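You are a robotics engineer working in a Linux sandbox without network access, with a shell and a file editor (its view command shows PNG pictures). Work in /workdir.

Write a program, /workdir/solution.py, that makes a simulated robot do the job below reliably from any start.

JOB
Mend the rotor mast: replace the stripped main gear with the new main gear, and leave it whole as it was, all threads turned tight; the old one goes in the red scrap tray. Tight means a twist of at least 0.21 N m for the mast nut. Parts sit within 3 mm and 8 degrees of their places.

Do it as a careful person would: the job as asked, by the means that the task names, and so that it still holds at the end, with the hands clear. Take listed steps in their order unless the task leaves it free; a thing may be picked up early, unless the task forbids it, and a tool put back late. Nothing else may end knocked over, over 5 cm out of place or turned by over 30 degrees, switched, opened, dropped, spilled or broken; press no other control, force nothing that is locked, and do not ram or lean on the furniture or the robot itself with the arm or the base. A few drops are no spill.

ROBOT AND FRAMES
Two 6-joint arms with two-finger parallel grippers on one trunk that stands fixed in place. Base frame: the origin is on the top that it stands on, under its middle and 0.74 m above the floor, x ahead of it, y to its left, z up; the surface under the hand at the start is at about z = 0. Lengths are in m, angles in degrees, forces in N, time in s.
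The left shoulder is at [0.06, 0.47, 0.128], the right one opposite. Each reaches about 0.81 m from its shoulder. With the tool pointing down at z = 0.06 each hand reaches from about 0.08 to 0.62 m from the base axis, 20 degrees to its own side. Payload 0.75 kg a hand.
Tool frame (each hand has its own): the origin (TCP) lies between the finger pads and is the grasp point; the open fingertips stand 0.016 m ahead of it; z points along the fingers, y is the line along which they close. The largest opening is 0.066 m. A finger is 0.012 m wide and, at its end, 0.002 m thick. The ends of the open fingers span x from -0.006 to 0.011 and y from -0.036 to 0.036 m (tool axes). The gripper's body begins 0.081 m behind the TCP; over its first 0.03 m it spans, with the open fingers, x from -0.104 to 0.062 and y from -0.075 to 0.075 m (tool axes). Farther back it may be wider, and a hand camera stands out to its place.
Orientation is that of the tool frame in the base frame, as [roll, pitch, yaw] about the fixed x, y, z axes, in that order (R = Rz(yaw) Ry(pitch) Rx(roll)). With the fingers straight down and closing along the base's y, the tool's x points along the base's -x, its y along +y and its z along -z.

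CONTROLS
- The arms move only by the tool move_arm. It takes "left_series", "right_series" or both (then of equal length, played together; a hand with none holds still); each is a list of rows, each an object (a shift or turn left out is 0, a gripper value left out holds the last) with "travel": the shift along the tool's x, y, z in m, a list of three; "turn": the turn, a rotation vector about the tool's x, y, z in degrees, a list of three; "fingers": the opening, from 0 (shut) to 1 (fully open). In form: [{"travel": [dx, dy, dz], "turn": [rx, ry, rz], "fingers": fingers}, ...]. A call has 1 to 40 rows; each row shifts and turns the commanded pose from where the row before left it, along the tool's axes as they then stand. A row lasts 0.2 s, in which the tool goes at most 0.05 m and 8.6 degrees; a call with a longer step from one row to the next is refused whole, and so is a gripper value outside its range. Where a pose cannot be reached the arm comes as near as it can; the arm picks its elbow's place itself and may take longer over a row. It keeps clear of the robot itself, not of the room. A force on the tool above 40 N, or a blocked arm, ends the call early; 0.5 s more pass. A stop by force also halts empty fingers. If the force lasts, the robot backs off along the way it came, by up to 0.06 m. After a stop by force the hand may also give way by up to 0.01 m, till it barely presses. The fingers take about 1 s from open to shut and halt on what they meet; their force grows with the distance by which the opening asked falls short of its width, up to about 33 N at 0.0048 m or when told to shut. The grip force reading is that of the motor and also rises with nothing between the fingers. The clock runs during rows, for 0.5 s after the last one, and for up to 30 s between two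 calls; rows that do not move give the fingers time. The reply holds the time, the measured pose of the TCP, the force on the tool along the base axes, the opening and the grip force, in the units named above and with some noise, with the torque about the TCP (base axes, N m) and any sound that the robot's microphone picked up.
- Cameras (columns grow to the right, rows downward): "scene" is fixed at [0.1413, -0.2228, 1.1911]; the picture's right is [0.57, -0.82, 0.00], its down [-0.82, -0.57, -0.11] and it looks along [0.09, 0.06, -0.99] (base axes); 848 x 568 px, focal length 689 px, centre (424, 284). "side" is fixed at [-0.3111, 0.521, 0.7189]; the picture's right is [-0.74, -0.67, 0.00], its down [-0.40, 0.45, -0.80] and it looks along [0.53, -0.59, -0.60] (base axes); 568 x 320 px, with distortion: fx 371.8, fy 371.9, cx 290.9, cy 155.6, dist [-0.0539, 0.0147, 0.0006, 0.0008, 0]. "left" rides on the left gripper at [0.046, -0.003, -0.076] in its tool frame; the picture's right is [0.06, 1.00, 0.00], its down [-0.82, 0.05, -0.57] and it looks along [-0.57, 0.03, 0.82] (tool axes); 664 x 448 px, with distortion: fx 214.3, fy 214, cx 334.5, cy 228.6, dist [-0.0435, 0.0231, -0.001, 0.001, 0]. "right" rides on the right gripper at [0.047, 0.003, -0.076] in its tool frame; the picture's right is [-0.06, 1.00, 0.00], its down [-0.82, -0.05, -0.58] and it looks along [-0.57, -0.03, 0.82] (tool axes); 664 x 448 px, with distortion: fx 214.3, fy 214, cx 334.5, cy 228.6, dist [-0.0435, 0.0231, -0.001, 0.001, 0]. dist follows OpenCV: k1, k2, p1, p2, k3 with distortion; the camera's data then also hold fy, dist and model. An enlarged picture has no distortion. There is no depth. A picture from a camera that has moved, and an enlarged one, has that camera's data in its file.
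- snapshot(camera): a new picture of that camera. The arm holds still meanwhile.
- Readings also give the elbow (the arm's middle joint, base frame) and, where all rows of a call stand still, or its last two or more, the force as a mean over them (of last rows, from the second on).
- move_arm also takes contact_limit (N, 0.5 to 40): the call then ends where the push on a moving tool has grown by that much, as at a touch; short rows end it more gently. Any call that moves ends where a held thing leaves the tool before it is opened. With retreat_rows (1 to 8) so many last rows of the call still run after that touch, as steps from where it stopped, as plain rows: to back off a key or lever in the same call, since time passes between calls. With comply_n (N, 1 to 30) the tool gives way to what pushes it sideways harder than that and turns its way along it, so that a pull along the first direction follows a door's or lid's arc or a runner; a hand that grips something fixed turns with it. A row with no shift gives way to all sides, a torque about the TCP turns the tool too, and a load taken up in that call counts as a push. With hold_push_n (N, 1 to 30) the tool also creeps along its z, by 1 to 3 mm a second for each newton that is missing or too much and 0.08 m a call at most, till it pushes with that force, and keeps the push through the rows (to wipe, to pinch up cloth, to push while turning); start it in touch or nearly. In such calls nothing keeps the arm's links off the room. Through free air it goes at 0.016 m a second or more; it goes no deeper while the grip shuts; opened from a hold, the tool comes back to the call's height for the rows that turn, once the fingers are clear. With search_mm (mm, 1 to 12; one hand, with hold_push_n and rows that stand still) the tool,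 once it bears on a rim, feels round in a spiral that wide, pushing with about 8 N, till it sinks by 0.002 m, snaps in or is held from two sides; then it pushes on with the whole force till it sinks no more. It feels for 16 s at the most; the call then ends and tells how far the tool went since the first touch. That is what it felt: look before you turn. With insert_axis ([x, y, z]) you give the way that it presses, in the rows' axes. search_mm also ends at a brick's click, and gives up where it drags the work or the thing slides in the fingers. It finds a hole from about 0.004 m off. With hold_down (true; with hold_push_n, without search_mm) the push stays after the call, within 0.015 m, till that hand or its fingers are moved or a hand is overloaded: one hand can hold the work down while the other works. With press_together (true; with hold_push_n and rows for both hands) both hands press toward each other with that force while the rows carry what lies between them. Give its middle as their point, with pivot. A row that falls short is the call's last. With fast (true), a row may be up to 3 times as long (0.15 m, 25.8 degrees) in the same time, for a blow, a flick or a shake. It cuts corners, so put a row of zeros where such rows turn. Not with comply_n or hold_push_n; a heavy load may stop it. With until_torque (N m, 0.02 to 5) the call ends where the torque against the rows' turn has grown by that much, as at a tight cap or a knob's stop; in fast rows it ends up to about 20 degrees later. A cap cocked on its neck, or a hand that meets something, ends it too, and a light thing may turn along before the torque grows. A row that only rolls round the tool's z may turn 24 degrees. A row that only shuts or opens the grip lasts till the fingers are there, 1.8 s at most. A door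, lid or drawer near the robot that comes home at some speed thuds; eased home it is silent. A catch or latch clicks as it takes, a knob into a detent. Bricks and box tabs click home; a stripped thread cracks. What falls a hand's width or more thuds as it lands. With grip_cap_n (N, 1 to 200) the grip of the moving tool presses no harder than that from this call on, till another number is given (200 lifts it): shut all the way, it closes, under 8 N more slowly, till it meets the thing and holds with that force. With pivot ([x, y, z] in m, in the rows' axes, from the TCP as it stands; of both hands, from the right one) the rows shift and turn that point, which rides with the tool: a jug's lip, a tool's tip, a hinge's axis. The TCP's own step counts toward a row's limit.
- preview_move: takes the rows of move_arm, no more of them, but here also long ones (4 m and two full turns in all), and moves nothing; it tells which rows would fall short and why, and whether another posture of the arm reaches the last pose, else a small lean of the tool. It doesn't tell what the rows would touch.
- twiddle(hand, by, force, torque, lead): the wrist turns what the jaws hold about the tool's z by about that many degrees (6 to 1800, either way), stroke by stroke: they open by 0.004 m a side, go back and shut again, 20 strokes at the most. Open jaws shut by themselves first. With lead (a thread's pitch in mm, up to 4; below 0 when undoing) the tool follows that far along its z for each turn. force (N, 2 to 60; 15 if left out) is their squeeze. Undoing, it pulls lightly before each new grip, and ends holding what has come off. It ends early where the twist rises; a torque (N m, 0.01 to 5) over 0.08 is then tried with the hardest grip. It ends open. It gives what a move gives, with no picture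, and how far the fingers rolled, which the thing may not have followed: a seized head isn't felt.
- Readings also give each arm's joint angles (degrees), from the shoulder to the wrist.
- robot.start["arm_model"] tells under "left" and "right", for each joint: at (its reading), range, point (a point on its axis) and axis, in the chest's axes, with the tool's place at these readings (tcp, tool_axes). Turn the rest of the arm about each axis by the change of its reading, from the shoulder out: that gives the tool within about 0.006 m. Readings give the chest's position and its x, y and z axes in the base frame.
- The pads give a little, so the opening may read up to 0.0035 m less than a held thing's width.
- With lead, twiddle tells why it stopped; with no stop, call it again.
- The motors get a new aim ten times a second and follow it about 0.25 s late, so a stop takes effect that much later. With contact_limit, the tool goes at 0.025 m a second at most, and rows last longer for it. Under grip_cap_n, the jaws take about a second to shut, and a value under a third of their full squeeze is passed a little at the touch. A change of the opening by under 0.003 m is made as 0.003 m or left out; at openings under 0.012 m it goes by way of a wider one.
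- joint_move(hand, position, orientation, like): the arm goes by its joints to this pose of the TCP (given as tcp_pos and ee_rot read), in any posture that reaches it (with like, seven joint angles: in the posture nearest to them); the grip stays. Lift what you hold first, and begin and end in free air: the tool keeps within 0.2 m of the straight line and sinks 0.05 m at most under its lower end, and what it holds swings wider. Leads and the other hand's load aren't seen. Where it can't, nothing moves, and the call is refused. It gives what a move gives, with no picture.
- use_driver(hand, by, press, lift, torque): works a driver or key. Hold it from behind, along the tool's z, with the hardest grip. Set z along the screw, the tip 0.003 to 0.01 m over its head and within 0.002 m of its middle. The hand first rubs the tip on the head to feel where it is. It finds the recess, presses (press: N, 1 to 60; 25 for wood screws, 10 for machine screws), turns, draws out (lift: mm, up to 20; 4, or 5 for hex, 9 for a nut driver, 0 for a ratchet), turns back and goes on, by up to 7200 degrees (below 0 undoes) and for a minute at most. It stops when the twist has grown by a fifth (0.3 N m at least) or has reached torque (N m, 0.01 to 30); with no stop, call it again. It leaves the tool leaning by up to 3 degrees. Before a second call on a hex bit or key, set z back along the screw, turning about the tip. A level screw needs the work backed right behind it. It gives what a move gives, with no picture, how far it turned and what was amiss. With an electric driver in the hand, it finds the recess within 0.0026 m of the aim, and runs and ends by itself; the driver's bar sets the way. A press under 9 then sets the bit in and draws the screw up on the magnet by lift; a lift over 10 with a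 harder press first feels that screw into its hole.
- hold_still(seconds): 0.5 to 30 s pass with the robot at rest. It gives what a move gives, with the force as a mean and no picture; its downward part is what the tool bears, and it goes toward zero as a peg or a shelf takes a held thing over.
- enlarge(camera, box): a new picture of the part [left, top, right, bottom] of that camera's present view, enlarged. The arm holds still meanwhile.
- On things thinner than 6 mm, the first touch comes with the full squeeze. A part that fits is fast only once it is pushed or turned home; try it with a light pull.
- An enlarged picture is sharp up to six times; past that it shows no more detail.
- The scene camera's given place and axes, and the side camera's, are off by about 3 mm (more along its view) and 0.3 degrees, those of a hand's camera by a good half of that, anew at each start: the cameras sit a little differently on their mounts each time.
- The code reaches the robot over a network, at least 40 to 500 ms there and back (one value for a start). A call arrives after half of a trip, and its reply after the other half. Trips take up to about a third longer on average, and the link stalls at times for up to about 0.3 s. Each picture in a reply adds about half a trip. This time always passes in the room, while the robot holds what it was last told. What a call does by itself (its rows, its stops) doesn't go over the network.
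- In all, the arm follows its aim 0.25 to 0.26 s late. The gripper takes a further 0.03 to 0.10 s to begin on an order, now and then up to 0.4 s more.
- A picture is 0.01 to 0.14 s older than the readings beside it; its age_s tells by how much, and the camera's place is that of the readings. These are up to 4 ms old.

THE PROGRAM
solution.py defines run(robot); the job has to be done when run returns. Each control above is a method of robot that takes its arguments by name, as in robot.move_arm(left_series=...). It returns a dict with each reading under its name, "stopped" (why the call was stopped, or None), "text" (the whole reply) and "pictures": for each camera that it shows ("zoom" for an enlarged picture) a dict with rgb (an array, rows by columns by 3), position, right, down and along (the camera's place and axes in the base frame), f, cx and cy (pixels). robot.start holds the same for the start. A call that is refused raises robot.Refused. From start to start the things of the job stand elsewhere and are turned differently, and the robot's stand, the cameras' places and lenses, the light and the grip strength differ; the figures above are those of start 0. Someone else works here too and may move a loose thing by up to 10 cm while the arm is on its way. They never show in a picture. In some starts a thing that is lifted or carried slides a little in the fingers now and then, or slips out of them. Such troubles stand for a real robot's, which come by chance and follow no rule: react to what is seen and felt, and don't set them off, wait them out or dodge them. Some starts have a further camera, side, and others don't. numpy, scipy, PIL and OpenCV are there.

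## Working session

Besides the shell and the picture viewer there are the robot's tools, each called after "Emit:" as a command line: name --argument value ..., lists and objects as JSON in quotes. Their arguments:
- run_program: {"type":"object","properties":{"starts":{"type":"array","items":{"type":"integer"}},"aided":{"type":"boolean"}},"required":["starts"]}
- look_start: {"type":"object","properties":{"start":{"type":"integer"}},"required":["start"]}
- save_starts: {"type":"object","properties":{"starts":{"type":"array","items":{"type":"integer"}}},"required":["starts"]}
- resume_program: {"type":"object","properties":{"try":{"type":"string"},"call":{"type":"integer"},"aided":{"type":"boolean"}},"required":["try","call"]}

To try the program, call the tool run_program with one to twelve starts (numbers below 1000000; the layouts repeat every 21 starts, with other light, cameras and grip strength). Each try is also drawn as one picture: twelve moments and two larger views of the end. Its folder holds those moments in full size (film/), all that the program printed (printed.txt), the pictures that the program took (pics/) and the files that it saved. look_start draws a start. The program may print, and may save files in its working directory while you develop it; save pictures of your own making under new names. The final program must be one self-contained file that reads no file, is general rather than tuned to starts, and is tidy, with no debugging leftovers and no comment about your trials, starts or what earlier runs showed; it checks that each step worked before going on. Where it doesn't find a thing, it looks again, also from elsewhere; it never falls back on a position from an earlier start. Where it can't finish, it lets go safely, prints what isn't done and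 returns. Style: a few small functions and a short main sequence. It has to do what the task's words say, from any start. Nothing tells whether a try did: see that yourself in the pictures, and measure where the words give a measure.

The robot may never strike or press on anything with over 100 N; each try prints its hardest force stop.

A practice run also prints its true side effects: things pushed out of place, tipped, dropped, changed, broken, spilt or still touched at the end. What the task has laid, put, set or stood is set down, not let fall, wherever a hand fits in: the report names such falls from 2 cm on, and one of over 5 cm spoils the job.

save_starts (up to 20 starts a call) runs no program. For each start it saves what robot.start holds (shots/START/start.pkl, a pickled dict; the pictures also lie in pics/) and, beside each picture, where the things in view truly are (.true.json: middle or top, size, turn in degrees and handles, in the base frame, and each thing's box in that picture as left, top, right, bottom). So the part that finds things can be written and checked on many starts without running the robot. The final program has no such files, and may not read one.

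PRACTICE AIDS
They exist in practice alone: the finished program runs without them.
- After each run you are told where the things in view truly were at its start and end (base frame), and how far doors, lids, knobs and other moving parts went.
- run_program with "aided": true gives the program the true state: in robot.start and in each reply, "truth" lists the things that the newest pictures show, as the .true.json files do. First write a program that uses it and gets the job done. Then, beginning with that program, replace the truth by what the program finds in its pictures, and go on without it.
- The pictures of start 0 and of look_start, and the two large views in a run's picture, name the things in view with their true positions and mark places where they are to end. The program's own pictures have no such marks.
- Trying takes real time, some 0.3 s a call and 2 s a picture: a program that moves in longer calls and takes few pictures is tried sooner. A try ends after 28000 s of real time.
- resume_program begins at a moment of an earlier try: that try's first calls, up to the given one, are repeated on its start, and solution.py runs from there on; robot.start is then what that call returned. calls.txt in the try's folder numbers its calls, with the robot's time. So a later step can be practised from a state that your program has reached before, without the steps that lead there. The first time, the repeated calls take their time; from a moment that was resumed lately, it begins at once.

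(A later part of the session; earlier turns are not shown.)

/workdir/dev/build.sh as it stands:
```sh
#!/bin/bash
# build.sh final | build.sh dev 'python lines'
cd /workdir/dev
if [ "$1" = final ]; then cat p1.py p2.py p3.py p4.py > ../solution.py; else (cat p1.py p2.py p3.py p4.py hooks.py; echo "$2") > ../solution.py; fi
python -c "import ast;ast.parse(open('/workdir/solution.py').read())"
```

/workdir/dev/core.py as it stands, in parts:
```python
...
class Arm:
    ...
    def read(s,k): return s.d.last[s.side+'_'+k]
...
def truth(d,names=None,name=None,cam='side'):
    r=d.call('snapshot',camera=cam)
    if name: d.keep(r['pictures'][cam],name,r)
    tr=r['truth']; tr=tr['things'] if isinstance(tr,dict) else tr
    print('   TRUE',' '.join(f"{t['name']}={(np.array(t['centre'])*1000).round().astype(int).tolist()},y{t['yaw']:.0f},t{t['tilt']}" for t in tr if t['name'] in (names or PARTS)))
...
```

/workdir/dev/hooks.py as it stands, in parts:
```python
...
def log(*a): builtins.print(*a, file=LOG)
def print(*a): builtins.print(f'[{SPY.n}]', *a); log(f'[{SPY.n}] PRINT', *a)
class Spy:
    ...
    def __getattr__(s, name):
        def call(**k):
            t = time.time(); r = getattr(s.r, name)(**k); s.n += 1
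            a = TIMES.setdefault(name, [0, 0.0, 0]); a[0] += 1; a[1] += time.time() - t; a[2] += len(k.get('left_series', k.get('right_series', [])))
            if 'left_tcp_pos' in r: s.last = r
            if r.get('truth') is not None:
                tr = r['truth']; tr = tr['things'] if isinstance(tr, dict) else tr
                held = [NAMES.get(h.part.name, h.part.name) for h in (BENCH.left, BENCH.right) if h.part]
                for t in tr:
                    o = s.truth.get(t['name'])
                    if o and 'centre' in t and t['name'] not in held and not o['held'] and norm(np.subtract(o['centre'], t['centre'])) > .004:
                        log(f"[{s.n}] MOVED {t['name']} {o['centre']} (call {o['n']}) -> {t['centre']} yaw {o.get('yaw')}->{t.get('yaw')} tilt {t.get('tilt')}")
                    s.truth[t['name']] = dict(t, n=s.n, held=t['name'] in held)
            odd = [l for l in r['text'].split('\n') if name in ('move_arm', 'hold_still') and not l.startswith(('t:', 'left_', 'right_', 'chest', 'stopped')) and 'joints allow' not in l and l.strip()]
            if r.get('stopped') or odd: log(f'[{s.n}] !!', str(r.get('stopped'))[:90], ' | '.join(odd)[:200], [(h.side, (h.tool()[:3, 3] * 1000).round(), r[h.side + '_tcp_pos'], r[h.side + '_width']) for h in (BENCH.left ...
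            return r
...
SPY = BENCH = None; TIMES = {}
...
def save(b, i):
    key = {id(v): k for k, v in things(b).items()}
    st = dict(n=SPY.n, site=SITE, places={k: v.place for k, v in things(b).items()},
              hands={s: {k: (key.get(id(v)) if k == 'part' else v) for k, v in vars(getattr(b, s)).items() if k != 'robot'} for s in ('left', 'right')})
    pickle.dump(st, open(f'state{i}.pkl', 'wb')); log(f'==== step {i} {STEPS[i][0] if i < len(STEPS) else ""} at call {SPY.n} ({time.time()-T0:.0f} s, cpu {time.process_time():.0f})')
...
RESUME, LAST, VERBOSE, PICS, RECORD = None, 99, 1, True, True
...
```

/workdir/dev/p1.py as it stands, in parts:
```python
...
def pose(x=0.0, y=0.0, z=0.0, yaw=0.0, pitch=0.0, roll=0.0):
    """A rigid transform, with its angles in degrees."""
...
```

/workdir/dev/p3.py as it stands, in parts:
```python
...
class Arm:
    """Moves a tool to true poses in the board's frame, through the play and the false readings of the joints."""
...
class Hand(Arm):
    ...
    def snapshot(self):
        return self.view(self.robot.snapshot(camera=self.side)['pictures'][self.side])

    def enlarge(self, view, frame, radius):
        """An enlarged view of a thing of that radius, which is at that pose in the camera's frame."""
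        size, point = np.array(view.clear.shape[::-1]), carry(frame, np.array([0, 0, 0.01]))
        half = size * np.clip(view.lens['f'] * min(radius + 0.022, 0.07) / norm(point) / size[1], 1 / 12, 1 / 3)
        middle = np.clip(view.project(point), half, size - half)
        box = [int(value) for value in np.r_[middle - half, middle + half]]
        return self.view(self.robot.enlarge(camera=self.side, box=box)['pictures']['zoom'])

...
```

```bash
cd /workdir/runs/038_start310; cat > /tmp/m.py <<'E'
import sys
from PIL import Image, ImageDraw
out=sys.argv[1]; cols=int(sys.argv[2]); w=int(sys.argv[3]); fs=sys.argv[4:]
ims=[Image.open(f).convert('RGB') for f in fs]
h=int(w*ims[0].height/ims[0].width)
M=Image.new('RGB',(cols*w,((len(ims)+cols-1)//cols)*h))
for i,(f,im) in enumerate(zip(fs,ims)):
    im=im.resize((w,h)); ImageDraw.Draw(im).text((4,4),f.split('/')[-1],fill=(255,0,255)); M.paste(im,((i%cols)*w,(i//cols)*h))
M.save(out)
E
python /tmp/m.py /tmp/a.png 3 520 pics/{023,034,043,052,061,070,079,092,096}_right.png
python /tmp/m.py /tmp/b.png 3 520 pics/{431,435,439,452,462,473,482,490,502,512,529,531}_right.png
sed -n '20,100p;425,540p' calls.txt | tr '\n' ';' | cut -c1-6000
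```

```text
20 32.9 s enlarge;21 35.0 s move_arm;22 36.5 s move_arm;23 37.9 s move_arm;24 38.9 s move_arm;25 42.5 s move_arm;26 43.5 s move_arm;27 47.1 s move_arm;28 47.2 s snapshot;29 47.8 s enlarge;30 49.8 s move_arm;31 51.0 s move_arm;32 54.6 s move_arm;33 55.6 s move_arm;34 59.2 s move_arm;35 59.3 s snapshot;36 59.7 s enlarge;37 61.6 s move_arm;38 62.6 s move_arm;39 66.2 s move_arm;40 67.2 s move_arm;41 70.8 s move_arm;42 70.9 s snapshot;43 71.3 s enlarge;44 73.2 s move_arm;45 74.2 s move_arm;46 77.8 s move_arm;47 78.8 s move_arm;48 82.4 s move_arm;49 82.5 s snapshot;50 83.0 s enlarge;51 84.8 s move_arm;52 86.0 s move_arm;53 89.6 s move_arm;54 90.6 s move_arm;55 94.2 s move_arm;56 94.3 s snapshot;57 94.7 s enlarge;58 96.5 s move_arm;59 97.7 s move_arm;60 101.2 s move_arm;61 102.2 s move_arm;62 105.8 s move_arm;63 105.9 s snapshot;64 106.4 s enlarge;65 108.3 s move_arm;66 109.6 s move_arm;67 113.3 s move_arm;68 114.3 s move_arm;69 115.1 s move_arm;70 116.8 s move_arm;71 119.0 s move_arm;72 120.4 s move_arm;73 120.5 s snapshot;74 120.9 s enlarge;75 122.5 s move_arm;76 124.8 s move_arm;77 124.9 s snapshot;78 125.3 s enlarge;79 127.5 s move_arm;80 129.3 s move_arm;81 130.6 s move_arm;82 132.2 s move_arm;83 135.4 s move_arm;84 137.7 s move_arm;85 137.8 s snapshot;86 138.2 s enlarge;87 140.6 s move_arm;88 142.4 s move_arm;89 143.2 s move_arm;90 144.4 s move_arm;91 146.1 s move_arm;92 147.8 s move_arm;93 149.6 s move_arm;94 151.5 s move_arm;95 153.3 s move_arm;96 156.4 s move_arm;97 156.5 s snapshot;98 156.9 s enlarge;99 158.8 s move_arm;100 160.4 s move_arm;425 704.7 s move_arm;426 706.0 s move_arm;427 707.0 s move_arm;428 713.2 s move_arm;429 714.2 s move_arm;430 717.9 s move_arm;431 718.0 s snapshot;432 718.4 s enlarge;433 720.4 s move_arm;434 721.5 s move_arm;435 722.6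 s move_arm;436 728.9 s move_arm;437 729.9 s move_arm;438 733.5 s move_arm;439 733.6 s snapshot;440 734.1 s enlarge;441 736.1 s move_arm;442 737.2 s move_arm;443 738.3 s move_arm;444 744.8 s move_arm;445 745.6 s move_arm;446 746.4 s move_arm;447 747.2 s move_arm;448 748.4 s move_arm;449 752.0 s move_arm;450 752.1 s snapshot;451 752.6 s enlarge;452 754.5 s move_arm;453 756.0 s move_arm;454 757.4 s move_arm;455 758.6 s move_arm;456 759.6 s move_arm;457 765.8 s move_arm;458 766.8 s move_arm;459 770.4 s move_arm;460 770.5 s snapshot;461 771.1 s enlarge;462 773.0 s move_arm;463 774.5 s move_arm;464 775.9 s move_arm;465 777.1 s move_arm;466 778.1 s move_arm;467 780.7 s move_arm;468 781.5 s move_arm;469 782.3 s move_arm;470 783.1 s move_arm;471 783.9 s move_arm;472 784.9 s move_arm;473 785.7 s move_arm;474 787.3 s move_arm;475 788.5 s move_arm;476 788.6 s snapshot;477 789.1 s enlarge;478 789.7 s snapshot;479 790.1 s enlarge;480 791.7 s move_arm;481 792.5 s move_arm;482 793.3 s move_arm;483 794.1 s move_arm;484 794.9 s move_arm;485 797.1 s move_arm;486 797.2 s snapshot;487 798.3 s enlarge;488 800.4 s move_arm;489 801.8 s move_arm;490 803.4 s move_arm;491 804.8 s move_arm;492 805.8 s move_arm;493 806.8 s move_arm;494 807.7 s move_arm;495 808.5 s move_arm;496 809.3 s move_arm;497 810.1 s move_arm;498 810.9 s move_arm;499 811.7 s move_arm;500 812.5 s move_arm;501 813.5 s move_arm;502 814.5 s move_arm;503 816.1 s move_arm;504 818.1 s move_arm;505 818.2 s snapshot;506 818.7 s enlarge;507 819.2 s snapshot;508 819.6 s enlarge;509 820.9 s move_arm;510 821.7 s move_arm;511 822.5 s move_arm;512 823.9 s move_arm;513 824.8 s move_arm;514 827.0 s move_arm;515 827.0 s snapshot;516 827.8 s enlarge;517 829.8 s move_arm;518 831.2 s move_arm;519 832.7 s move_arm;520 833.9 s move_arm;521 834.9 s move_arm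;522 835.8 s move_arm;523 836.6 s move_arm;524 837.6 s move_arm;525 838.4 s move_arm;526 840.0 s move_arm;527 842.2 s move_arm;528 842.3 s snapshot;529 842.8 s enlarge;530 843.3 s snapshot;531 843.7 s enlarge;532 845.4 s move_arm;533 846.2 s move_arm;534 847.0 s move_arm;535 848.0 s move_arm;536 849.3 s move_arm;537 851.5 s move_arm;538 851.6 s snapshot;539 852.8 s enlarge;540 854.8 s move_arm;
```

View /tmp/a.png

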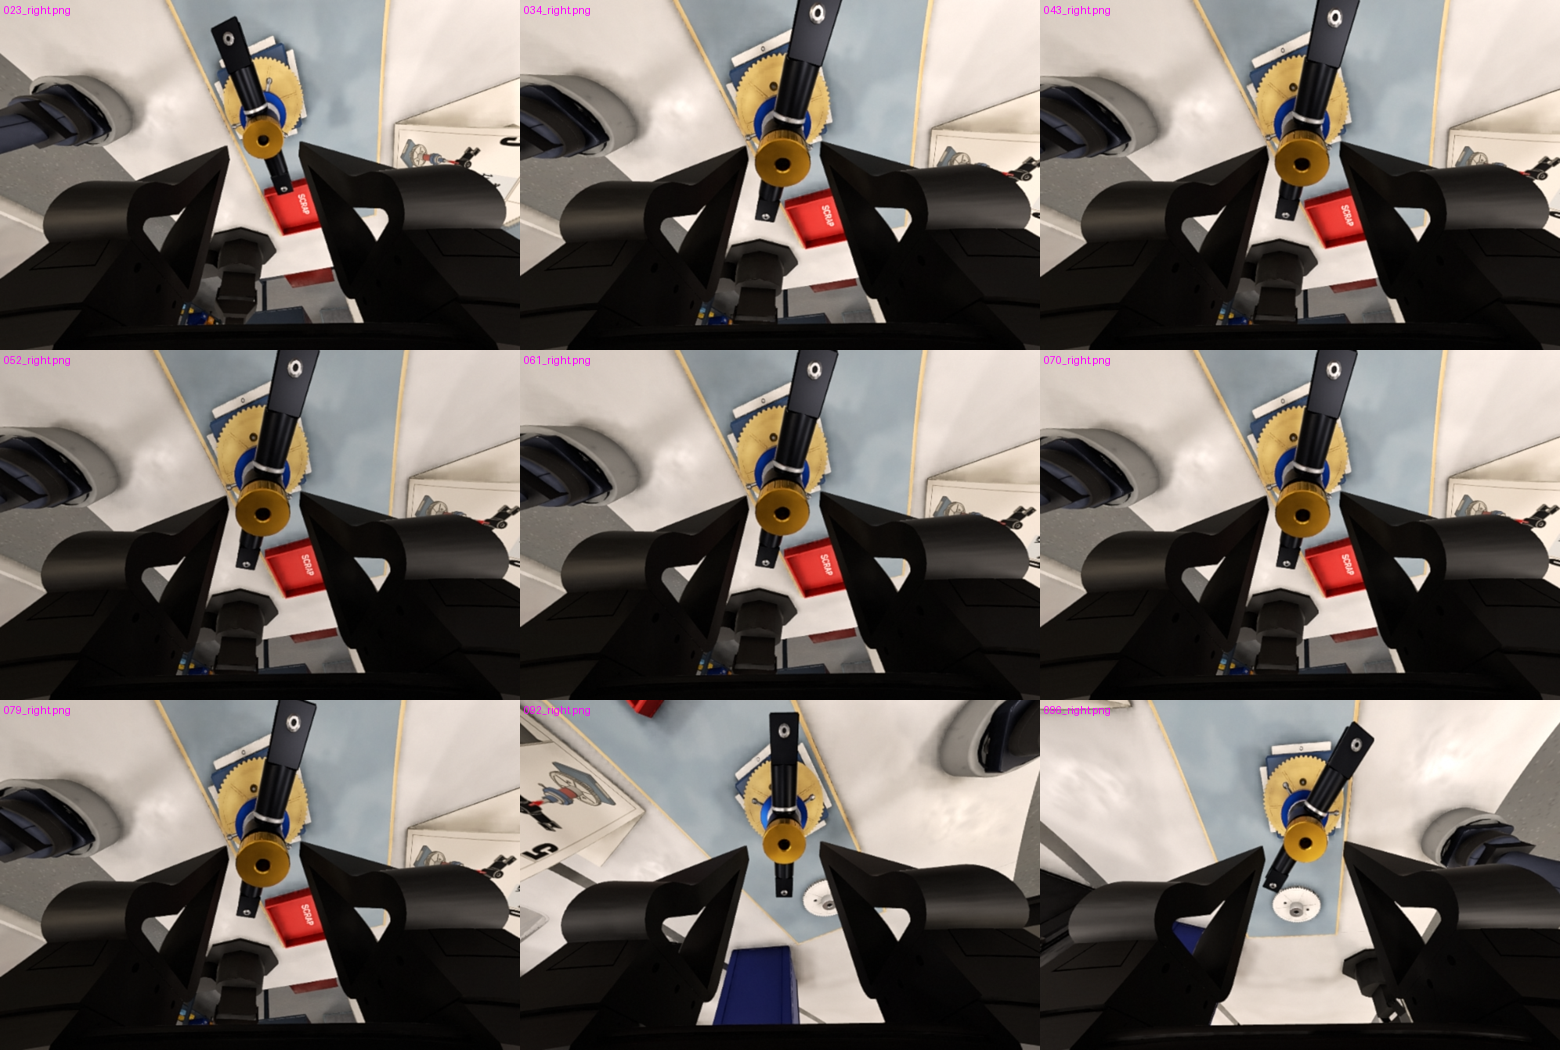

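View /tmp/b.png

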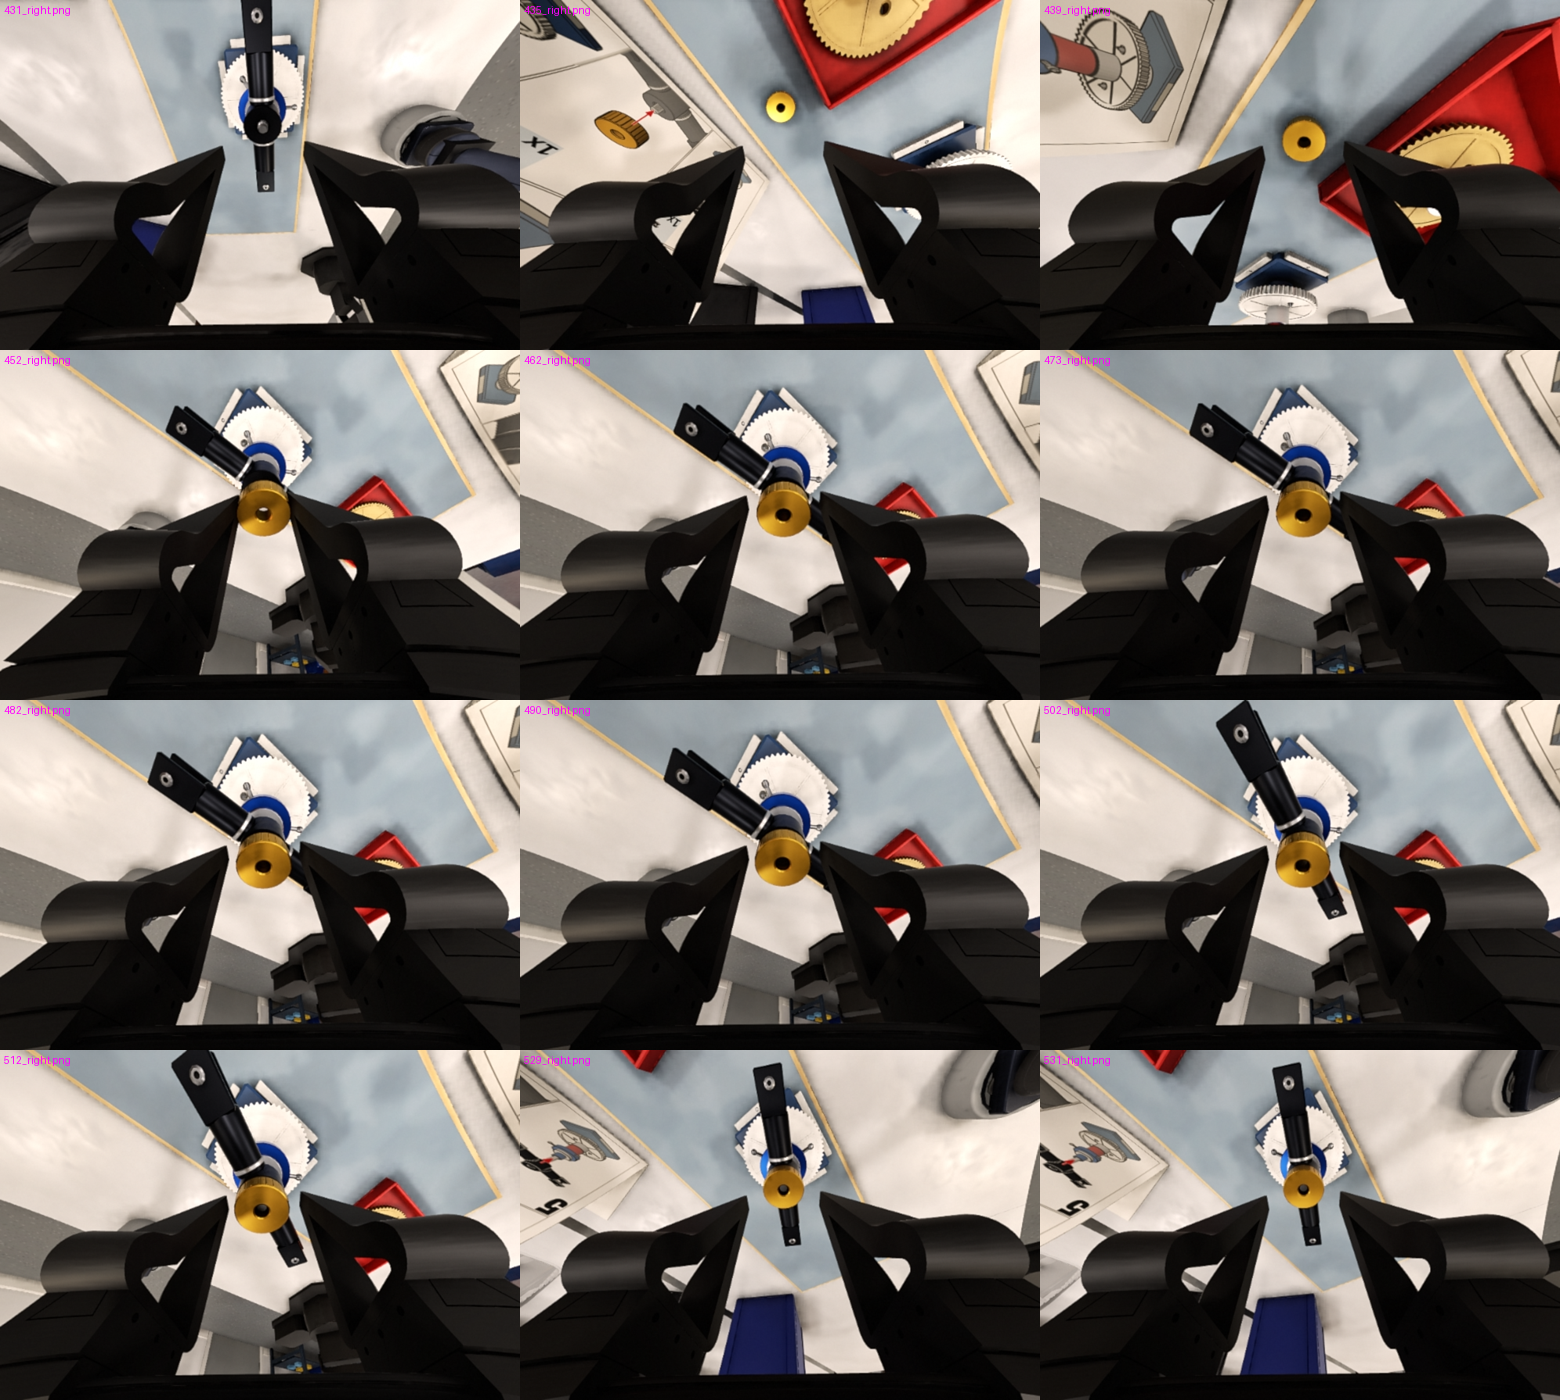

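```bash
cd /workdir/dev; python - <<'E'
s=open('hooks.py').read()
if 'TURNED' not in s:
    s=s.replace("""                    s.truth[t['name']] = dict(t, n=s.n""","""                    if o and t['name'] == 'rotor head' and t['name'] not in held and not o['held'] and abs(t['yaw'] - o['yaw']) > 1.5:
                        log(f"[{s.n}] TURNED head {o['yaw']} (call {o['n']}) -> {t['yaw']}")
                    s.truth[t['name']] = dict(t, n=s.n""")
    open('hooks.py','w').write(s)
E
cat > /tmp/opt.py <<'E'
VERBOSE=1; PICS=True; LAST=2
_roll = Arm.roll
def roll(h, angle, step=23.0, **k):
    if abs(angle) > 300 and SPY.n < 45:
        for _ in range(4):
            r = _roll(h, angle / 4, step, **k)
            v = h.snapshot(); h.enlarge(v, inv(h.eye) @ pose(z=0.012), 0.02)
        return r
    return _roll(h, angle, step, **k)
Arm.roll = roll
E
./build.sh dev "$(cat /tmp/opt.py)"
```

```text
(no output)
```

Emit:
run_program --starts '[310]' --aided true

```text
start 310: the program ran to its end; ended at 144 s after 101 calls; force stops 0; side effects: none; picture: runs/039_start310/film.png
truly, at the start (base frame, m): main gear middle [0.3, 0.149, 0.024], turned -25.0 degrees; bearing block middle [0.27, -0.08, 0.088], turned -90.0 degrees; swashplate middle [0.266, -0.08, 0.12], turned -90.0 degrees; rotor head middle [0.27, -0.08, 0.152], turned -90.0 degrees; mast nut middle [0.27, -0.08, 0.174], turned -90.0 degrees; stripped main gear middle [0.27, -0.08, 0.06], turned -90.0 degrees; red scrap tray inside top [0.285, -0.33, 0.014], turned -90.0 degrees; mast stand middle [0.27, -0.08, 0.093], turned -90.0 degrees; scrap tray middle [0.285, -0.33, 0.023], turned -90.0 degrees; rotor project board middle [0.325, -0.08, 0.01], turned -90.0 degrees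; rotor leaflet middle [0.588, -0.402, 0.133], turned -87.0 degrees
truly, at the end (base frame, m): main gear middle [0.3, 0.149, 0.024], turned -25.0 degrees; bearing block middle [0.27, -0.081, 0.088], turned -90.0 degrees; swashplate middle [0.266, -0.081, 0.12], turned -90.0 degrees; rotor head middle [0.27, -0.081, 0.153], turned 156.0 degrees; mast nut middle [0.27, -0.08, 0.181], turned 27.0 degrees; stripped main gear middle [0.27, -0.081, 0.06], turned -90.0 degrees; red scrap tray inside top [0.285, -0.33, 0.014], turned -90.0 degrees; mast stand middle [0.27, -0.081, 0.093], turned -90.0 degrees; rotor project board middle [0.325, -0.08, 0.01], turned -90.0 degrees; scrap tray middle [0.285, -0.33, 0.023], turned -90.0 degrees; blue tool box lid middle [0.623, 0.355, 0.27], turned to -0.0 degrees (shut 0.0, open 100.0); blue tool box middle [0.63, 0.352, 0.115], turned 65.0 degrees
truly, parts that move: blue tool box lid turns from 0 (shut) to 100 (open) degrees: -0 at the start, -0 to -0 on the way, -0 at the end
```

```bash
cd /workdir/runs/039_start310; cat log.txt | cut -c1-200; ls *.jpg | tr '\n' ' '; ls pics | grep png | tr '\n' ' '
```

```text
==== step 0 find the work at call 0 (0 s, cpu 1)
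[1]   move x1 to [280. 450. 280.] err [-2.5  3.2 -2.4] [-1.1  0.1  0. ]
[4] calibrate s0.69 [-0.2 -0.7 -1.2] [ 0.  0. -0.] eye [ 46.4  -3.2 -76.2]
[5]   move x1 to [ 280. -450.  280.] err [-1.6 -0.9 -0.8] [ 0.5  0.1 -0.2]
[8] calibrate s0.64 [ 3.   0.4 -2.5] [-0.  0.  0.] eye [ 49.2   1.8 -78.3]
[10] spot new gear True r0.45 c0 s0.69 t1.00 [ 30.5 229.3  10.3] y65.4 l1.1 |est-true [0.3 0.1 0.3] ty65.0 tt0
[11] spot scrap tray True r0.45 c0 s0.94 t1.00 [  11.  -246.6    9.2] y0.5 l3.3 |est-true [-4.5  2.9 -1.3] ty0.0 tt0
[12]   move x1 to [  50. -100.  250.] err [-1.1 -1.4 -0.1] [-0.1 -0.2  0.2]
[13] look True s0.83 shift [6.2 1.1 2.3] [-2.2 -5.1 -2.4] at [  55. -100.  252.]
[14]   move x1 to [  0. -20. 240.] err [-1.7 -0.7  1.3] [-0.3 -0.  -0.2]
[15] look True s0.83 shift [-1.1 -0.9 -0.5] [-0.2 -0.1  0.1] at [ -3. -22. 241.]
==== step 1 unscrew the nut at call 15 (46 s, cpu 16)
[16]   move x1 to [  0.   0. 225.] err [-1.  -0.2  1. ] [-0.1 -0.2  0. ]
[18] roll 198 True q6 164.1 tw 0.04 at [  0.1   0.2 227.4] w0.045 F[-2.2, -4.2, -2.6]
[19] look True s0.68 shift [-0.3  1.  -0.6] [ 0.1  0.3 -0. ] at [ -0.   1. 227.]
[20] spot mast nut True r0.006 c0 s0.74 t1.00 [ -0.6  -0.2 166.3] y-0.0 l0.0 |est-true [-0.7 -0.2 -0.7] ty0.0 tt0
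[24]   move x4 to [ -1.  -0. 186.] err [ 0.3 -0.1 -1.8] [-0.2  0.2  0.1]
[26] TURNED head -90.0 (call 25) -> -11.0
[26] roll -82 True q6 81.8 tw -0.09 at [  1.    0.4 184.5] w0.0304 F[3.0, 4.1, -0.5]
[29] TURNED head -11.0 (call 28) -> 71.0
[29] roll -82 True q6 -0.4 tw -0.01 at [  0.2   1.6 184.6] w0.0304 F[2.0, 5.1, -0.2]
[32] TURNED head 72.0 (call 31) -> 154.0
[32] roll -82 True q6 -82.9 tw -0.03 at [ -1.2   1.6 184.8] w0.0304 F[-1.3, 2.8, 0.3]
[35] TURNED head 154.0 (call 34) -> -124.0
[35] roll -82 True q6 -165.4 tw -0.03 at [ -1.2   0.2 185.1] w0.0304 F[-0.8, 0.5, 0.3]
[39] roll 83 True q6 -83.8 tw -0.01 at [  0.   -1.  185.4] w0.0464 F[-0.7, -0.5, -1.1]
[42] roll 83 True q6 -1.3 tw -0.00 at [  0.2  -1.  185.5] w0.0464 F[-0.7, -2.6, -2.1]
[45] roll 83 True q6 81.5 tw 0.04 at [ -0.1  -0.8 186.2] w0.0464 F[-1.9, -2.8, -2.3]
[48] roll 83 True q6 164.3 tw 0.01 at [  0.6  -0.3 186.9] w0.0464 F[1.9, 1.5, 0.3]
[51] look True s0.45 shift [-0.1 -0.3 -0.5] [-0.   0.1 -0.2] at [  0.  -1. 186.]
[52] spot mast nut True r0.006 c0 s0.78 t1.00 [ -0.6  -0.8 167.7] y-0.0 l0.0 |est-true [-0.6 -0.8 -0.3] ty-34.0 tt0
[53]   move x1 to [ -1.  -1. 187.] err [ 0.1 -0.1 -0.8] [-0.2  0.   0.1]
[55] TURNED head -123.0 (call 54) -> 156.0
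[55] roll -330 True q6 -164.9 tw -0.05 at [ -1.3  -0.4 187.4] w0.0299 F[0.0, -0.4, 0.9]
[57] roll 330 True q6 164.0 tw -0.03 at [ -0.6  -0.6 188. ] w0.0458 F[2.1, 3.7, 1.6]
[58] look True s0.47 shift [ 0.8  0.5 -0.2] [-0.  -0.  -0.2] at [  0.  -0. 188.]
[59] spot mast nut True r0.006 c0 s0.81 t1.00 [ -0.5  -0.3 168.5] y-0.0 l0.0 |est-true [-0.5 -0.3 -0.5] ty-63.0 tt0
[60]   move x1 to [ -1.  -0. 188.] err [ 0.3  0.  -0.2] [-0.1  0.  -0. ]
[62] roll -330 True q6 -165.3 tw -0.02 at [ -0.7  -0.1 188.9] w0.0298 F[-0.7, 0.5, -0.4]
[64] roll 331 True q6 164.2 tw -0.03 at [  0.5  -1.1 189.3] w0.0458 F[-0.5, -1.1, -1.5]
[65] look True s0.47 shift [-0.2  0.3 -0.1] [-0.1  0.1 -0. ] at [  0.  -1. 189.]
[66] spot mast nut True r0.006 c0 s0.80 t1.00 [ -0.4  -0.2 169.5] y-0.0 l0.0 |est-true [-0.4 -0.2 -0.5] ty267.0 tt0
[67]   move x1 to [ -0.  -0. 189.] err [ 0.9  0.  -0.5] [ 0.  -0.2  0. ]
[69] roll -330 True q6 -165.2 tw -0.03 at [ -0.7  -0.  189.5] w0.0299 F[-0.7, -0.2, 3.0]
[71] roll 331 True q6 164.5 tw -0.03 at [  0.1  -0.8 189.8] w0.0458 F[0.9, 1.2, -0.1]
[72] look True s0.50 shift [0.2 0.4 0. ] [-0.1 -0.   0.1] at [  0.  -0. 190.]
[73] spot mast nut True r0.006 c0 s0.80 t1.00 [ -0.3  -0.1 170.7] y-0.0 l0.0 |est-true [-0.3 -0.1 -0.3] ty237.0 tt0
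[74]   move x1 to [ -0.  -0. 190.] err [ 0.3  0.1 -0.1] [ 0.1 -0.   0. ]
[76] roll -330 True q6 -164.9 tw -0.03 at [ -1.3   0.3 191.2] w0.0298 F[0.4, -0.5, 2.7]
[78] roll 330 True q6 164.2 tw -0.01 at [ -0.5  -0.3 191.6] w0.0458 F[1.5, 3.3, 1.5]
[79] look True s0.49 shift [0.1 0.3 0.4] [-0.1 -0.   0.1] at [ -0.   0. 192.]
[80] spot mast nut True r0.006 c0 s0.77 t1.00 [ -0.4  -0.  172.2] y-0.0 l0.0 |est-true [-0.4  1.  -0.8] ty207.0 tt0
[81]   move x1 to [ -0.  -0. 192.] err [-0.3 -0.4  0.1] [-0.1  0.1  0.1]
[83] roll -330 True q6 -164.9 tw -0.05 at [ -0.9   0.2 193.2] w0.0299 F[1.7, 2.0, 3.2]
[85] roll 331 True q6 164.0 tw 0.01 at [  0.   -0.7 193.3] w0.0458 F[-0.7, -0.8, -0.6]
[86] look True s0.51 shift [-0.1  0.1 -0.1] [-0.2  0.1  0. ] at [ -0.  -1. 193.]
[87] spot mast nut True r0.006 c0 s0.80 t1.00 [ -0.4   0.3 173.3] y-0.0 l0.0 |est-true [-0.4  1.3 -0.7] ty177.0 tt0
[88]   move x1 to [ -0.   0. 193.] err [-0.2 -0.1  1.2] [0.2 0.1 0.1]
[90] roll -330 True q6 -165.4 tw -0.02 at [ -0.6   0.6 194.7] w0.0298 F[1.0, 3.1, 1.8]
[92] roll 331 True q6 164.4 tw -0.01 at [  0.3   0.6 195.2] w0.0458 F[0.6, 1.2, 0.0]
[93] look True s0.51 shift [0.2 0.1 0.2] [-0.1  0.1 -0. ] at [  1.   1. 195.]
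[94] spot mast nut True r0.006 c0 s0.78 t1.00 [  0.1   0.4 174. ] y-0.0 l0.1 |est-true [ 0.1  1.4 -0. ] ty147.0 tt0
[95]   move x1 to [  0.   0. 193.] err [ 0.2 -0.9  0.3] [-0.  -0.1 -0.1]
[97] roll -330 True q6 -164.8 tw -0.01 at [ -1.    0.4 195.4] w0.03 F[-1.5, -2.1, 0.4]
[101] roll 165 True q6 -0.7 tw -0.02 at [ -0.1   0.5 226.7] w0.046 F[-1.8, -2.3, -0.6]
==== step 2 take off the nut at call 101 (259 s, cpu 24)
f0004_1.jpg f0008_2.jpg f0009_3.jpg f0010_4.jpg f0011_5.jpg f0013_6.jpg f0015_7.jpg f0019_8.jpg f0020_9.jpg f0051_10.jpg f0052_11.jpg f0058_12.jpg f0059_13.jpg f0065_14.jpg f0066_15.jpg f0072_16.jpg f0073_17.jpg f0079_18.jpg f0080_19.jpg f0086_20.jpg f0087_21.jpg f0093_22.jpg f0094_23.jpg 000_left.png 000_right.png 000_scene.png 000_side.png 004_left.png 005_zoom.png 008_right.png 009_zoom.png 010_scene.png 011_scene.png 012_scene.png 015_right.png 018_right.png 023_right.png 024_zoom.png 032_right.png 033_zoom.png 036_right.png 037_zoom.png 039_right.png 040_zoom.png 042_right.png 043_zoom.png 047_right.png 048_zoom.png 050_right.png 051_zoom.png 053_right.png 054_zoom.png 057_right.png 058_zoom.png 059_right.png 060_zoom.png 067_right.png 068_zoom.png 076_right.png 077_zoom.png 085_right.png 086_zoom.png 094_right.png 095_zoom.png 103_right.png 104_zoom.png 112_right.png 113_zoom.png 
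```

```bash
cd /workdir/runs; cat > /workdir/dev/margin.py <<'E'
import glob,re,sys
for d in sorted(sum((glob.glob('/workdir/runs/'+p) for p in sys.argv[1:]),[])):
    try: L=open(d+'/log.txt').read()
    except: continue
    cal=re.findall(r'calibrate s(\S+) \[.*?\] \[.*?\] eye \[(.*?)\]',L)
    if len(cal)<2 or '==== step 2' not in L: continue
    un=L.split('==== step 1')[1].split('==== step 2')[0]
    rolls=re.findall(r'roll -330 \w+ q6 \S+ tw \S+ at \[(.*?)\] w(\S+)',un)
    nut=re.findall(r'spot mast nut True.*?\[(.*?)\]',un)
    hd=re.findall(r'spot rotor head True.*? ty(\S+)',L)
    ti=L.split('==== step 12')[1] if '==== step 12' in L else ''
    tr=re.findall(r'roll 330 \w+ q6 \S+ tw \S+ at \[(.*?)\] w(\S+)',ti)
    tw=re.findall(r'roll 4 \w+ q6 \S+ tw \S+ at \[(.*?)\] w(\S+)',ti)
    print(d.split('/')[-1],'eye',cal[1][0],cal[1][1].split(),'nut0',nut[0].split()[2] if nut else '', 'first',[(r[0].split()[2],r[1]) for r in rolls[:2]],'head',hd[:1],hd[-1:],'last',[(r[0].split()[2],r[1]) for r in tr[-1:]+tw[-1:]])
E
python /workdir/dev/margin.py '022_*' '023_*' '030_*' '03[2-6]_*'
```

```text
022_start0 eye 0.77 ['46.1', '2.4', '-74.1'] nut0 166.7 first [('186.5', '0.0297'), ('189.7', '0.0304')] head ['0.0'] ['0.0'] last [('187.1', '0.0297'), ('187.1', '0.0297')]
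022_start10 eye 0.70 ['44.5', '2.', '-74.4'] nut0 167. first [('188.2', '0.03'), ('189.2', '0.03')] head ['0.0'] ['0.0'] last [('185.9', '0.0307'), ('185.8', '0.0307')]
022_start11 eye 0.77 ['46.9', '2.7', '-75.4'] nut0 166.9 first [('185.6', '0.0299'), ('189.9', '0.0299')] head ['0.0'] ['0.0'] last [('186.5', '0.0299'), ('186.5', '0.0299')]
022_start15 eye 0.74 ['46.6', '3.2', '-75.2'] nut0 167.5 first [('189.3', '0.0302'), ('189.5', '0.0302')] head ['0.0'] ['0.0'] last [('185.7', '0.0299'), ('185.8', '0.0299')]
022_start17 eye 0.75 ['45.2', '3.1', '-73.3'] nut0 167.3 first [('189.4', '0.0299'), ('188.9', '0.0299')] head ['0.0'] ['0.0'] last [('186.5', '0.0307'), ('186.5', '0.0299')]
022_start19 eye 0.72 ['46.1', '3.5', '-74.2'] nut0 167. first [('187.6', '0.0299'), ('190.4', '0.0299')] head ['0.0'] ['0.0'] last [('186.7', '0.0299'), ('186.7', '0.0299')]
022_start2 eye 0.80 ['48.1', '3.7', '-78.7'] nut0 166.9 first [('187.9', '0.0299'), ('188.7', '0.0299')] head ['0.0'] ['0.0'] last [('186.5', '0.0302'), ('186.5', '0.0299')]
022_start3 eye 0.75 ['46.', '3.1', '-76.6'] nut0 167.3 first [('187.8', '0.0297'), ('188.9', '0.0299')] head ['0.0'] ['0.0'] last [('185.8', '0.0304'), ('185.8', '0.0304')]
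022_start5 eye 0.65 ['47.6', '1.8', '-72.3'] nut0 168.2 first [('190.3', '0.0298'), ('189.9', '0.03')] head ['0.0'] ['0.0'] last [('185.3', '0.0304'), ('185.4', '0.0298')]
022_start6 eye 0.79 ['45.6', '2.', '-74.7'] nut0 167.1 first [('187.2', '0.0298'), ('189.6', '0.0298')] head ['0.0'] ['-1.0'] last [('186.4', '0.0305'), ('186.4', '0.03')]
022_start8 eye 0.78 ['47.', '2.9', '-74.9'] nut0 167.1 first [('187.4', '0.0299'), ('189.2', '0.0302')] head ['0.0'] ['-1.0'] last [('185.7', '0.0299'), ('185.7', '0.0299')]
022_start9 eye 0.71 ['46.5', '1.3', '-76.9'] nut0 167.3 first [('186.4', '0.0297'), ('188.8', '0.0297')] head ['0.0'] ['0.0'] last [('186.6', '0.03'), ('186.6', '0.03')]
023_start12 eye 0.72 ['49.1', '2.9', '-75.8'] nut0 167. first [('187.7', '0.0298'), ('189.4', '0.0299')] head ['0.0'] ['0.0'] last [('187.1', '0.0307'), ('186.9', '0.0298')]
023_start13 eye 0.79 ['44.7', '2.7', '-73.3'] nut0 167. first [('187.3', '0.0299'), ('188.7', '0.0302')] head ['0.0'] ['0.0'] last [('187.6', '0.0298'), ('187.6', '0.0299')]
023_start14 eye 0.72 ['45.1', '2.3', '-76.6'] nut0 167.1 first [('185.5', '0.0304'), ('188.2', '0.03')] head ['-32.0'] ['0.0'] last [('186.7', '0.03'), ('186.7', '0.03')]
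023_start16 eye 0.72 ['45.8', '0.2', '-75.2'] nut0 167.5 first [('189.3', '0.0297'), ('189.4', '0.0297')] head ['0.0'] ['0.0'] last [('187.', '0.03'), ('187.', '0.03')]
023_start18 eye 0.71 ['47.1', '1.8', '-74.'] nut0 166.4 first [('185.8', '0.03'), ('188.6', '0.03')] head ['0.0'] ['0.0'] last [('185.8', '0.0297'), ('185.8', '0.0297')]
023_start22 eye 0.76 ['45.9', '2.4', '-75.9'] nut0 166.4 first [('187.6', '0.0298'), ('188.4', '0.03')] head ['0.0'] ['0.0'] last [('186.1', '0.0298'), ('186.1', '0.0298')]
023_start24 eye 0.76 ['46.4', '2.1', '-76.5'] nut0 167. first [('188.7', '0.0298'), ('189.3', '0.0298')] head ['0.0'] ['0.0'] last [('185.8', '0.0298'), ('185.8', '0.0298')]
023_start25 eye 0.66 ['46.2', '1.3', '-74.2'] nut0 167.3 first [('187.', '0.0298'), ('187.9', '0.0304')] head ['0.0'] ['-1.0'] last [('187.5', '0.03'), ('187.7', '0.0298')]
023_start28 eye 0.81 ['47.2', '3.', '-77.3'] nut0 166.9 first [('186.7', '0.0299'), ('188.5', '0.0299')] head ['0.0'] ['-12.0'] last []
023_start31 eye 0.73 ['46.6', '3.7', '-76.5'] nut0 167.4 first [('187.2', '0.0299'), ('189.4', '0.0299')] head ['0.0'] ['0.0'] last [('187.9', '0.0299'), ('187.9', '0.0299')]
023_start36 eye 0.79 ['46.9', '1.1', '-77.6'] nut0 167.2 first [('187.1', '0.0301'), ('188.7', '0.0306')] head ['0.0'] ['-1.0'] last [('184.9', '0.0301'), ('184.8', '0.0298')]
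023_start50 eye 0.80 ['44.2', '2.5', '-73.2'] nut0 166.4 first [('185.7', '0.03'), ('187.8', '0.0301')] head ['0.0'] ['0.0'] last [('187.2', '0.03'), ('187.2', '0.03')]
030_start100 eye 0.73 ['46.', '2.4', '-75.6'] nut0 167.1 first [('187.9', '0.03'), ('189.3', '0.0297')] head ['0.0'] ['0.0'] last [('185.1', '0.03'), ('185.1', '0.03')]
030_start101 eye 0.75 ['49.4', '1.5', '-74.4'] nut0 166.9 first [('187.', '0.0298'), ('188.8', '0.0301')] head ['0.0'] ['0.0'] last [('188.5', '0.0307'), ('188.4', '0.0298')]
030_start102 eye 0.75 ['48.7', '1.1', '-75.1'] nut0 166.9 first [('186.6', '0.0299'), ('189.7', '0.0301')] head ['0.0'] ['0.0'] last [('186.8', '0.0298'), ('186.9', '0.0298')]
030_start103 eye 0.71 ['49.6', '1.5', '-76.'] nut0 166.8 first [('185.9', '0.0299'), ('188.4', '0.0302')] head ['0.0'] ['0.0'] last [('187.3', '0.0307'), ('187.4', '0.0299')]
030_start104 eye 0.76 ['47.4', '3.3', '-75.6'] nut0 166.9 first [('187.4', '0.0299'), ('188.3', '0.0299')] head ['0.0'] ['0.0'] last [('187.8', '0.0299'), ('187.8', '0.0299')]
030_start105 eye 0.79 ['48.8', '2.5', '-78.7'] nut0 166.6 first [('187.8', '0.0302'), ('189.', '0.0302')] head ['0.0'] ['0.0'] last [('186.1', '0.03'), ('186.', '0.0298')]
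030_start106 eye 0.74 ['47.8', '4.5', '-74.1'] nut0 167.2 first [('186.', '0.03'), ('188.2', '0.03')] head ['0.0'] ['0.0'] last [('187.6', '0.03'), ('187.7', '0.03')]
030_start107 eye 0.70 ['47.9', '3.8', '-75.8'] nut0 166.7 first [('187.3', '0.0298'), ('188.4', '0.0298')] head ['0.0'] ['0.0'] last [('186.8', '0.0298'), ('186.7', '0.0298')]
030_start108 eye 0.75 ['47.', '3.', '-75.1'] nut0 166.6 first [('188.3', '0.0297'), ('189.', '0.0297')] head ['0.0'] ['0.0'] last [('186.2', '0.0301'), ('186.1', '0.0301')]
030_start109 eye 0.72 ['44.', '2.', '-74.4'] nut0 167.2 first [('187.5', '0.0298'), ('189.3', '0.0301')] head ['0.0'] ['0.0'] last [('185.8', '0.0301'), ('185.9', '0.0298')]
030_start110 eye 0.76 ['46.5', '0.9', '-77.5'] nut0 166.5 first [('186.1', '0.03'), ('188.1', '0.03')] head ['0.0'] ['0.0'] last [('186.3', '0.0297'), ('186.2', '0.0297')]
030_start111 eye 0.69 ['50.7', '2.4', '-78.2'] nut0 166.7 first [('186.6', '0.0298'), ('188.6', '0.0298')] head ['0.0'] ['0.0'] last [('185.2', '0.0298'), ('185.2', '0.0298')]
032_start201 eye 0.76 ['45.2', '3.5', '-73.7'] nut0 166.9 first [('188.2', '0.0299'), ('189.1', '0.0299')] head ['0.0'] ['0.0'] last [('187.7', '0.0302'), ('187.7', '0.0299')]
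032_start204 eye 0.80 ['46.2', '3.8', '-77.2'] nut0 167.2 first [('187.4', '0.0302'), ('190.1', '0.0306')] head ['0.0'] ['0.0'] last [('186.2', '0.0306'), ('186.2', '0.0299')]
032_start208 eye 0.71 ['45.1', '1.3', '-73.9'] nut0 167.3 first [('188.4', '0.03'), ('190.2', '0.0301')] head ['0.0'] ['0.0'] last [('186.3', '0.0304'), ('186.2', '0.0299')]
032_start209 eye 0.72 ['46.2', '1.2', '-78.2'] nut0 166.9 first [('187.', '0.0299'), ('189.1', '0.0298')] head ['0.0'] ['0.0'] last [('188.3', '0.0298'), ('188.3', '0.0298')]
033_start201 eye 0.76 ['45.1', '3.4', '-73.7'] nut0 166.9 first [('186.7', '0.0299'), ('189.1', '0.0299')] head ['0.0'] ['0.0'] last [('186.1', '0.0304'), ('186.3', '0.0299')]
033_start204 eye 0.76 ['46.1', '3.7', '-77.'] nut0 167.5 first [('187.9', '0.0301'), ('188.7', '0.0306')] head ['0.0'] ['0.0'] last [('185.3', '0.0307'), ('185.', '0.0299')]
033_start208 eye 0.72 ['45.1', '1.3', '-74.'] nut0 166.8 first [('186.2', '0.03'), ('189.4', '0.0301')] head ['0.0'] ['-1.0'] last [('186.1', '0.0299'), ('186.1', '0.0298')]
034_start201 eye 0.76 ['45.1', '3.4', '-73.7'] nut0 166.9 first [('187.6', '0.0299'), ('189.3', '0.0299')] head ['0.0'] ['0.0'] last [('186.9', '0.0307'), ('186.9', '0.031')]
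034_start202 eye 0.82 ['45.4', '1.6', '-75.1'] nut0 166.6 first [('187.5', '0.0298'), ('189.4', '0.0301')] head ['0.0'] ['-1.0'] last [('187.2', '0.0298'), ('187.1', '0.0298')]
034_start208 eye 0.72 ['45.1', '1.3', '-74.1'] nut0 166.7 first [('186.5', '0.0299'), ('189.5', '0.03')] head ['0.0'] ['0.0'] last [('187.3', '0.0298'), ('187.3', '0.0298')]
035_start105 eye 0.80 ['48.9', '2.5', '-78.7'] nut0 166.6 first [('187.3', '0.0302'), ('189.', '0.0305')] head ['0.0'] ['0.0'] last [('186.4', '0.03'), ('186.3', '0.0298')]
035_start110 eye 0.76 ['46.4', '0.8', '-77.4'] nut0 166.6 first [('185.7', '0.03'), ('189.', '0.03')] head ['0.0'] ['0.0'] last [('187.5', '0.0304'), ('187.5', '0.03')]
035_start207 eye 0.76 ['48.1', '2.2', '-76.7'] nut0 166.5 first [('185.3', '0.0298'), ('188.8', '0.03')] head ['0.0'] ['0.0'] last [('186.9', '0.0298'), ('186.8', '0.0298')]
036_start10 eye 0.73 ['44.6', '1.9', '-74.3'] nut0 167.4 first [('189.8', '0.03'), ('188.9', '0.03')] head ['0.0'] ['0.0'] last [('187.4', '0.03'), ('187.3', '0.03')]
036_start108 eye 0.75 ['47.', '3.', '-75.1'] nut0 166.6 first [('186.', '0.0297'), ('189.5', '0.0297')] head ['0.0'] ['0.0'] last [('186.7', '0.0297'), ('186.7', '0.0297')]
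036_start110 eye 0.77 ['46.5', '0.9', '-77.6'] nut0 166.9 first [('186.', '0.03'), ('188.9', '0.03')] head ['0.0'] ['0.0'] last [('187.1', '0.03'), ('187.1', '0.03')]
036_start201 eye 0.77 ['45.1', '3.5', '-73.8'] nut0 167. first [('188.', '0.0299'), ('189.1', '0.0299')] head ['0.0'] ['0.0'] last [('187.6', '0.0307'), ('187.6', '0.031')]
036_start207 eye 0.76 ['48.2', '2.2', '-76.8'] nut0 166.8 first [('186.3', '0.0298'), ('188.6', '0.03')] head ['0.0'] ['0.0'] last [('185.9', '0.0298'), ('185.8', '0.0298')]
036_start8 eye 0.80 ['47.1', '2.9', '-75.'] nut0 167.1 first [('186.7', '0.0299'), ('188.8', '0.0302')] head ['0.0'] ['0.0'] last [('187.5', '0.0302'), ('187.6', '0.0299')]
```

```bash
cd /workdir/runs/039_start310; python /tmp/m.py /tmp/a.png 2 760 f0008_2.jpg pics/033_zoom.png f0020_9.jpg f0019_8.jpg
```

```text
(no output)
```

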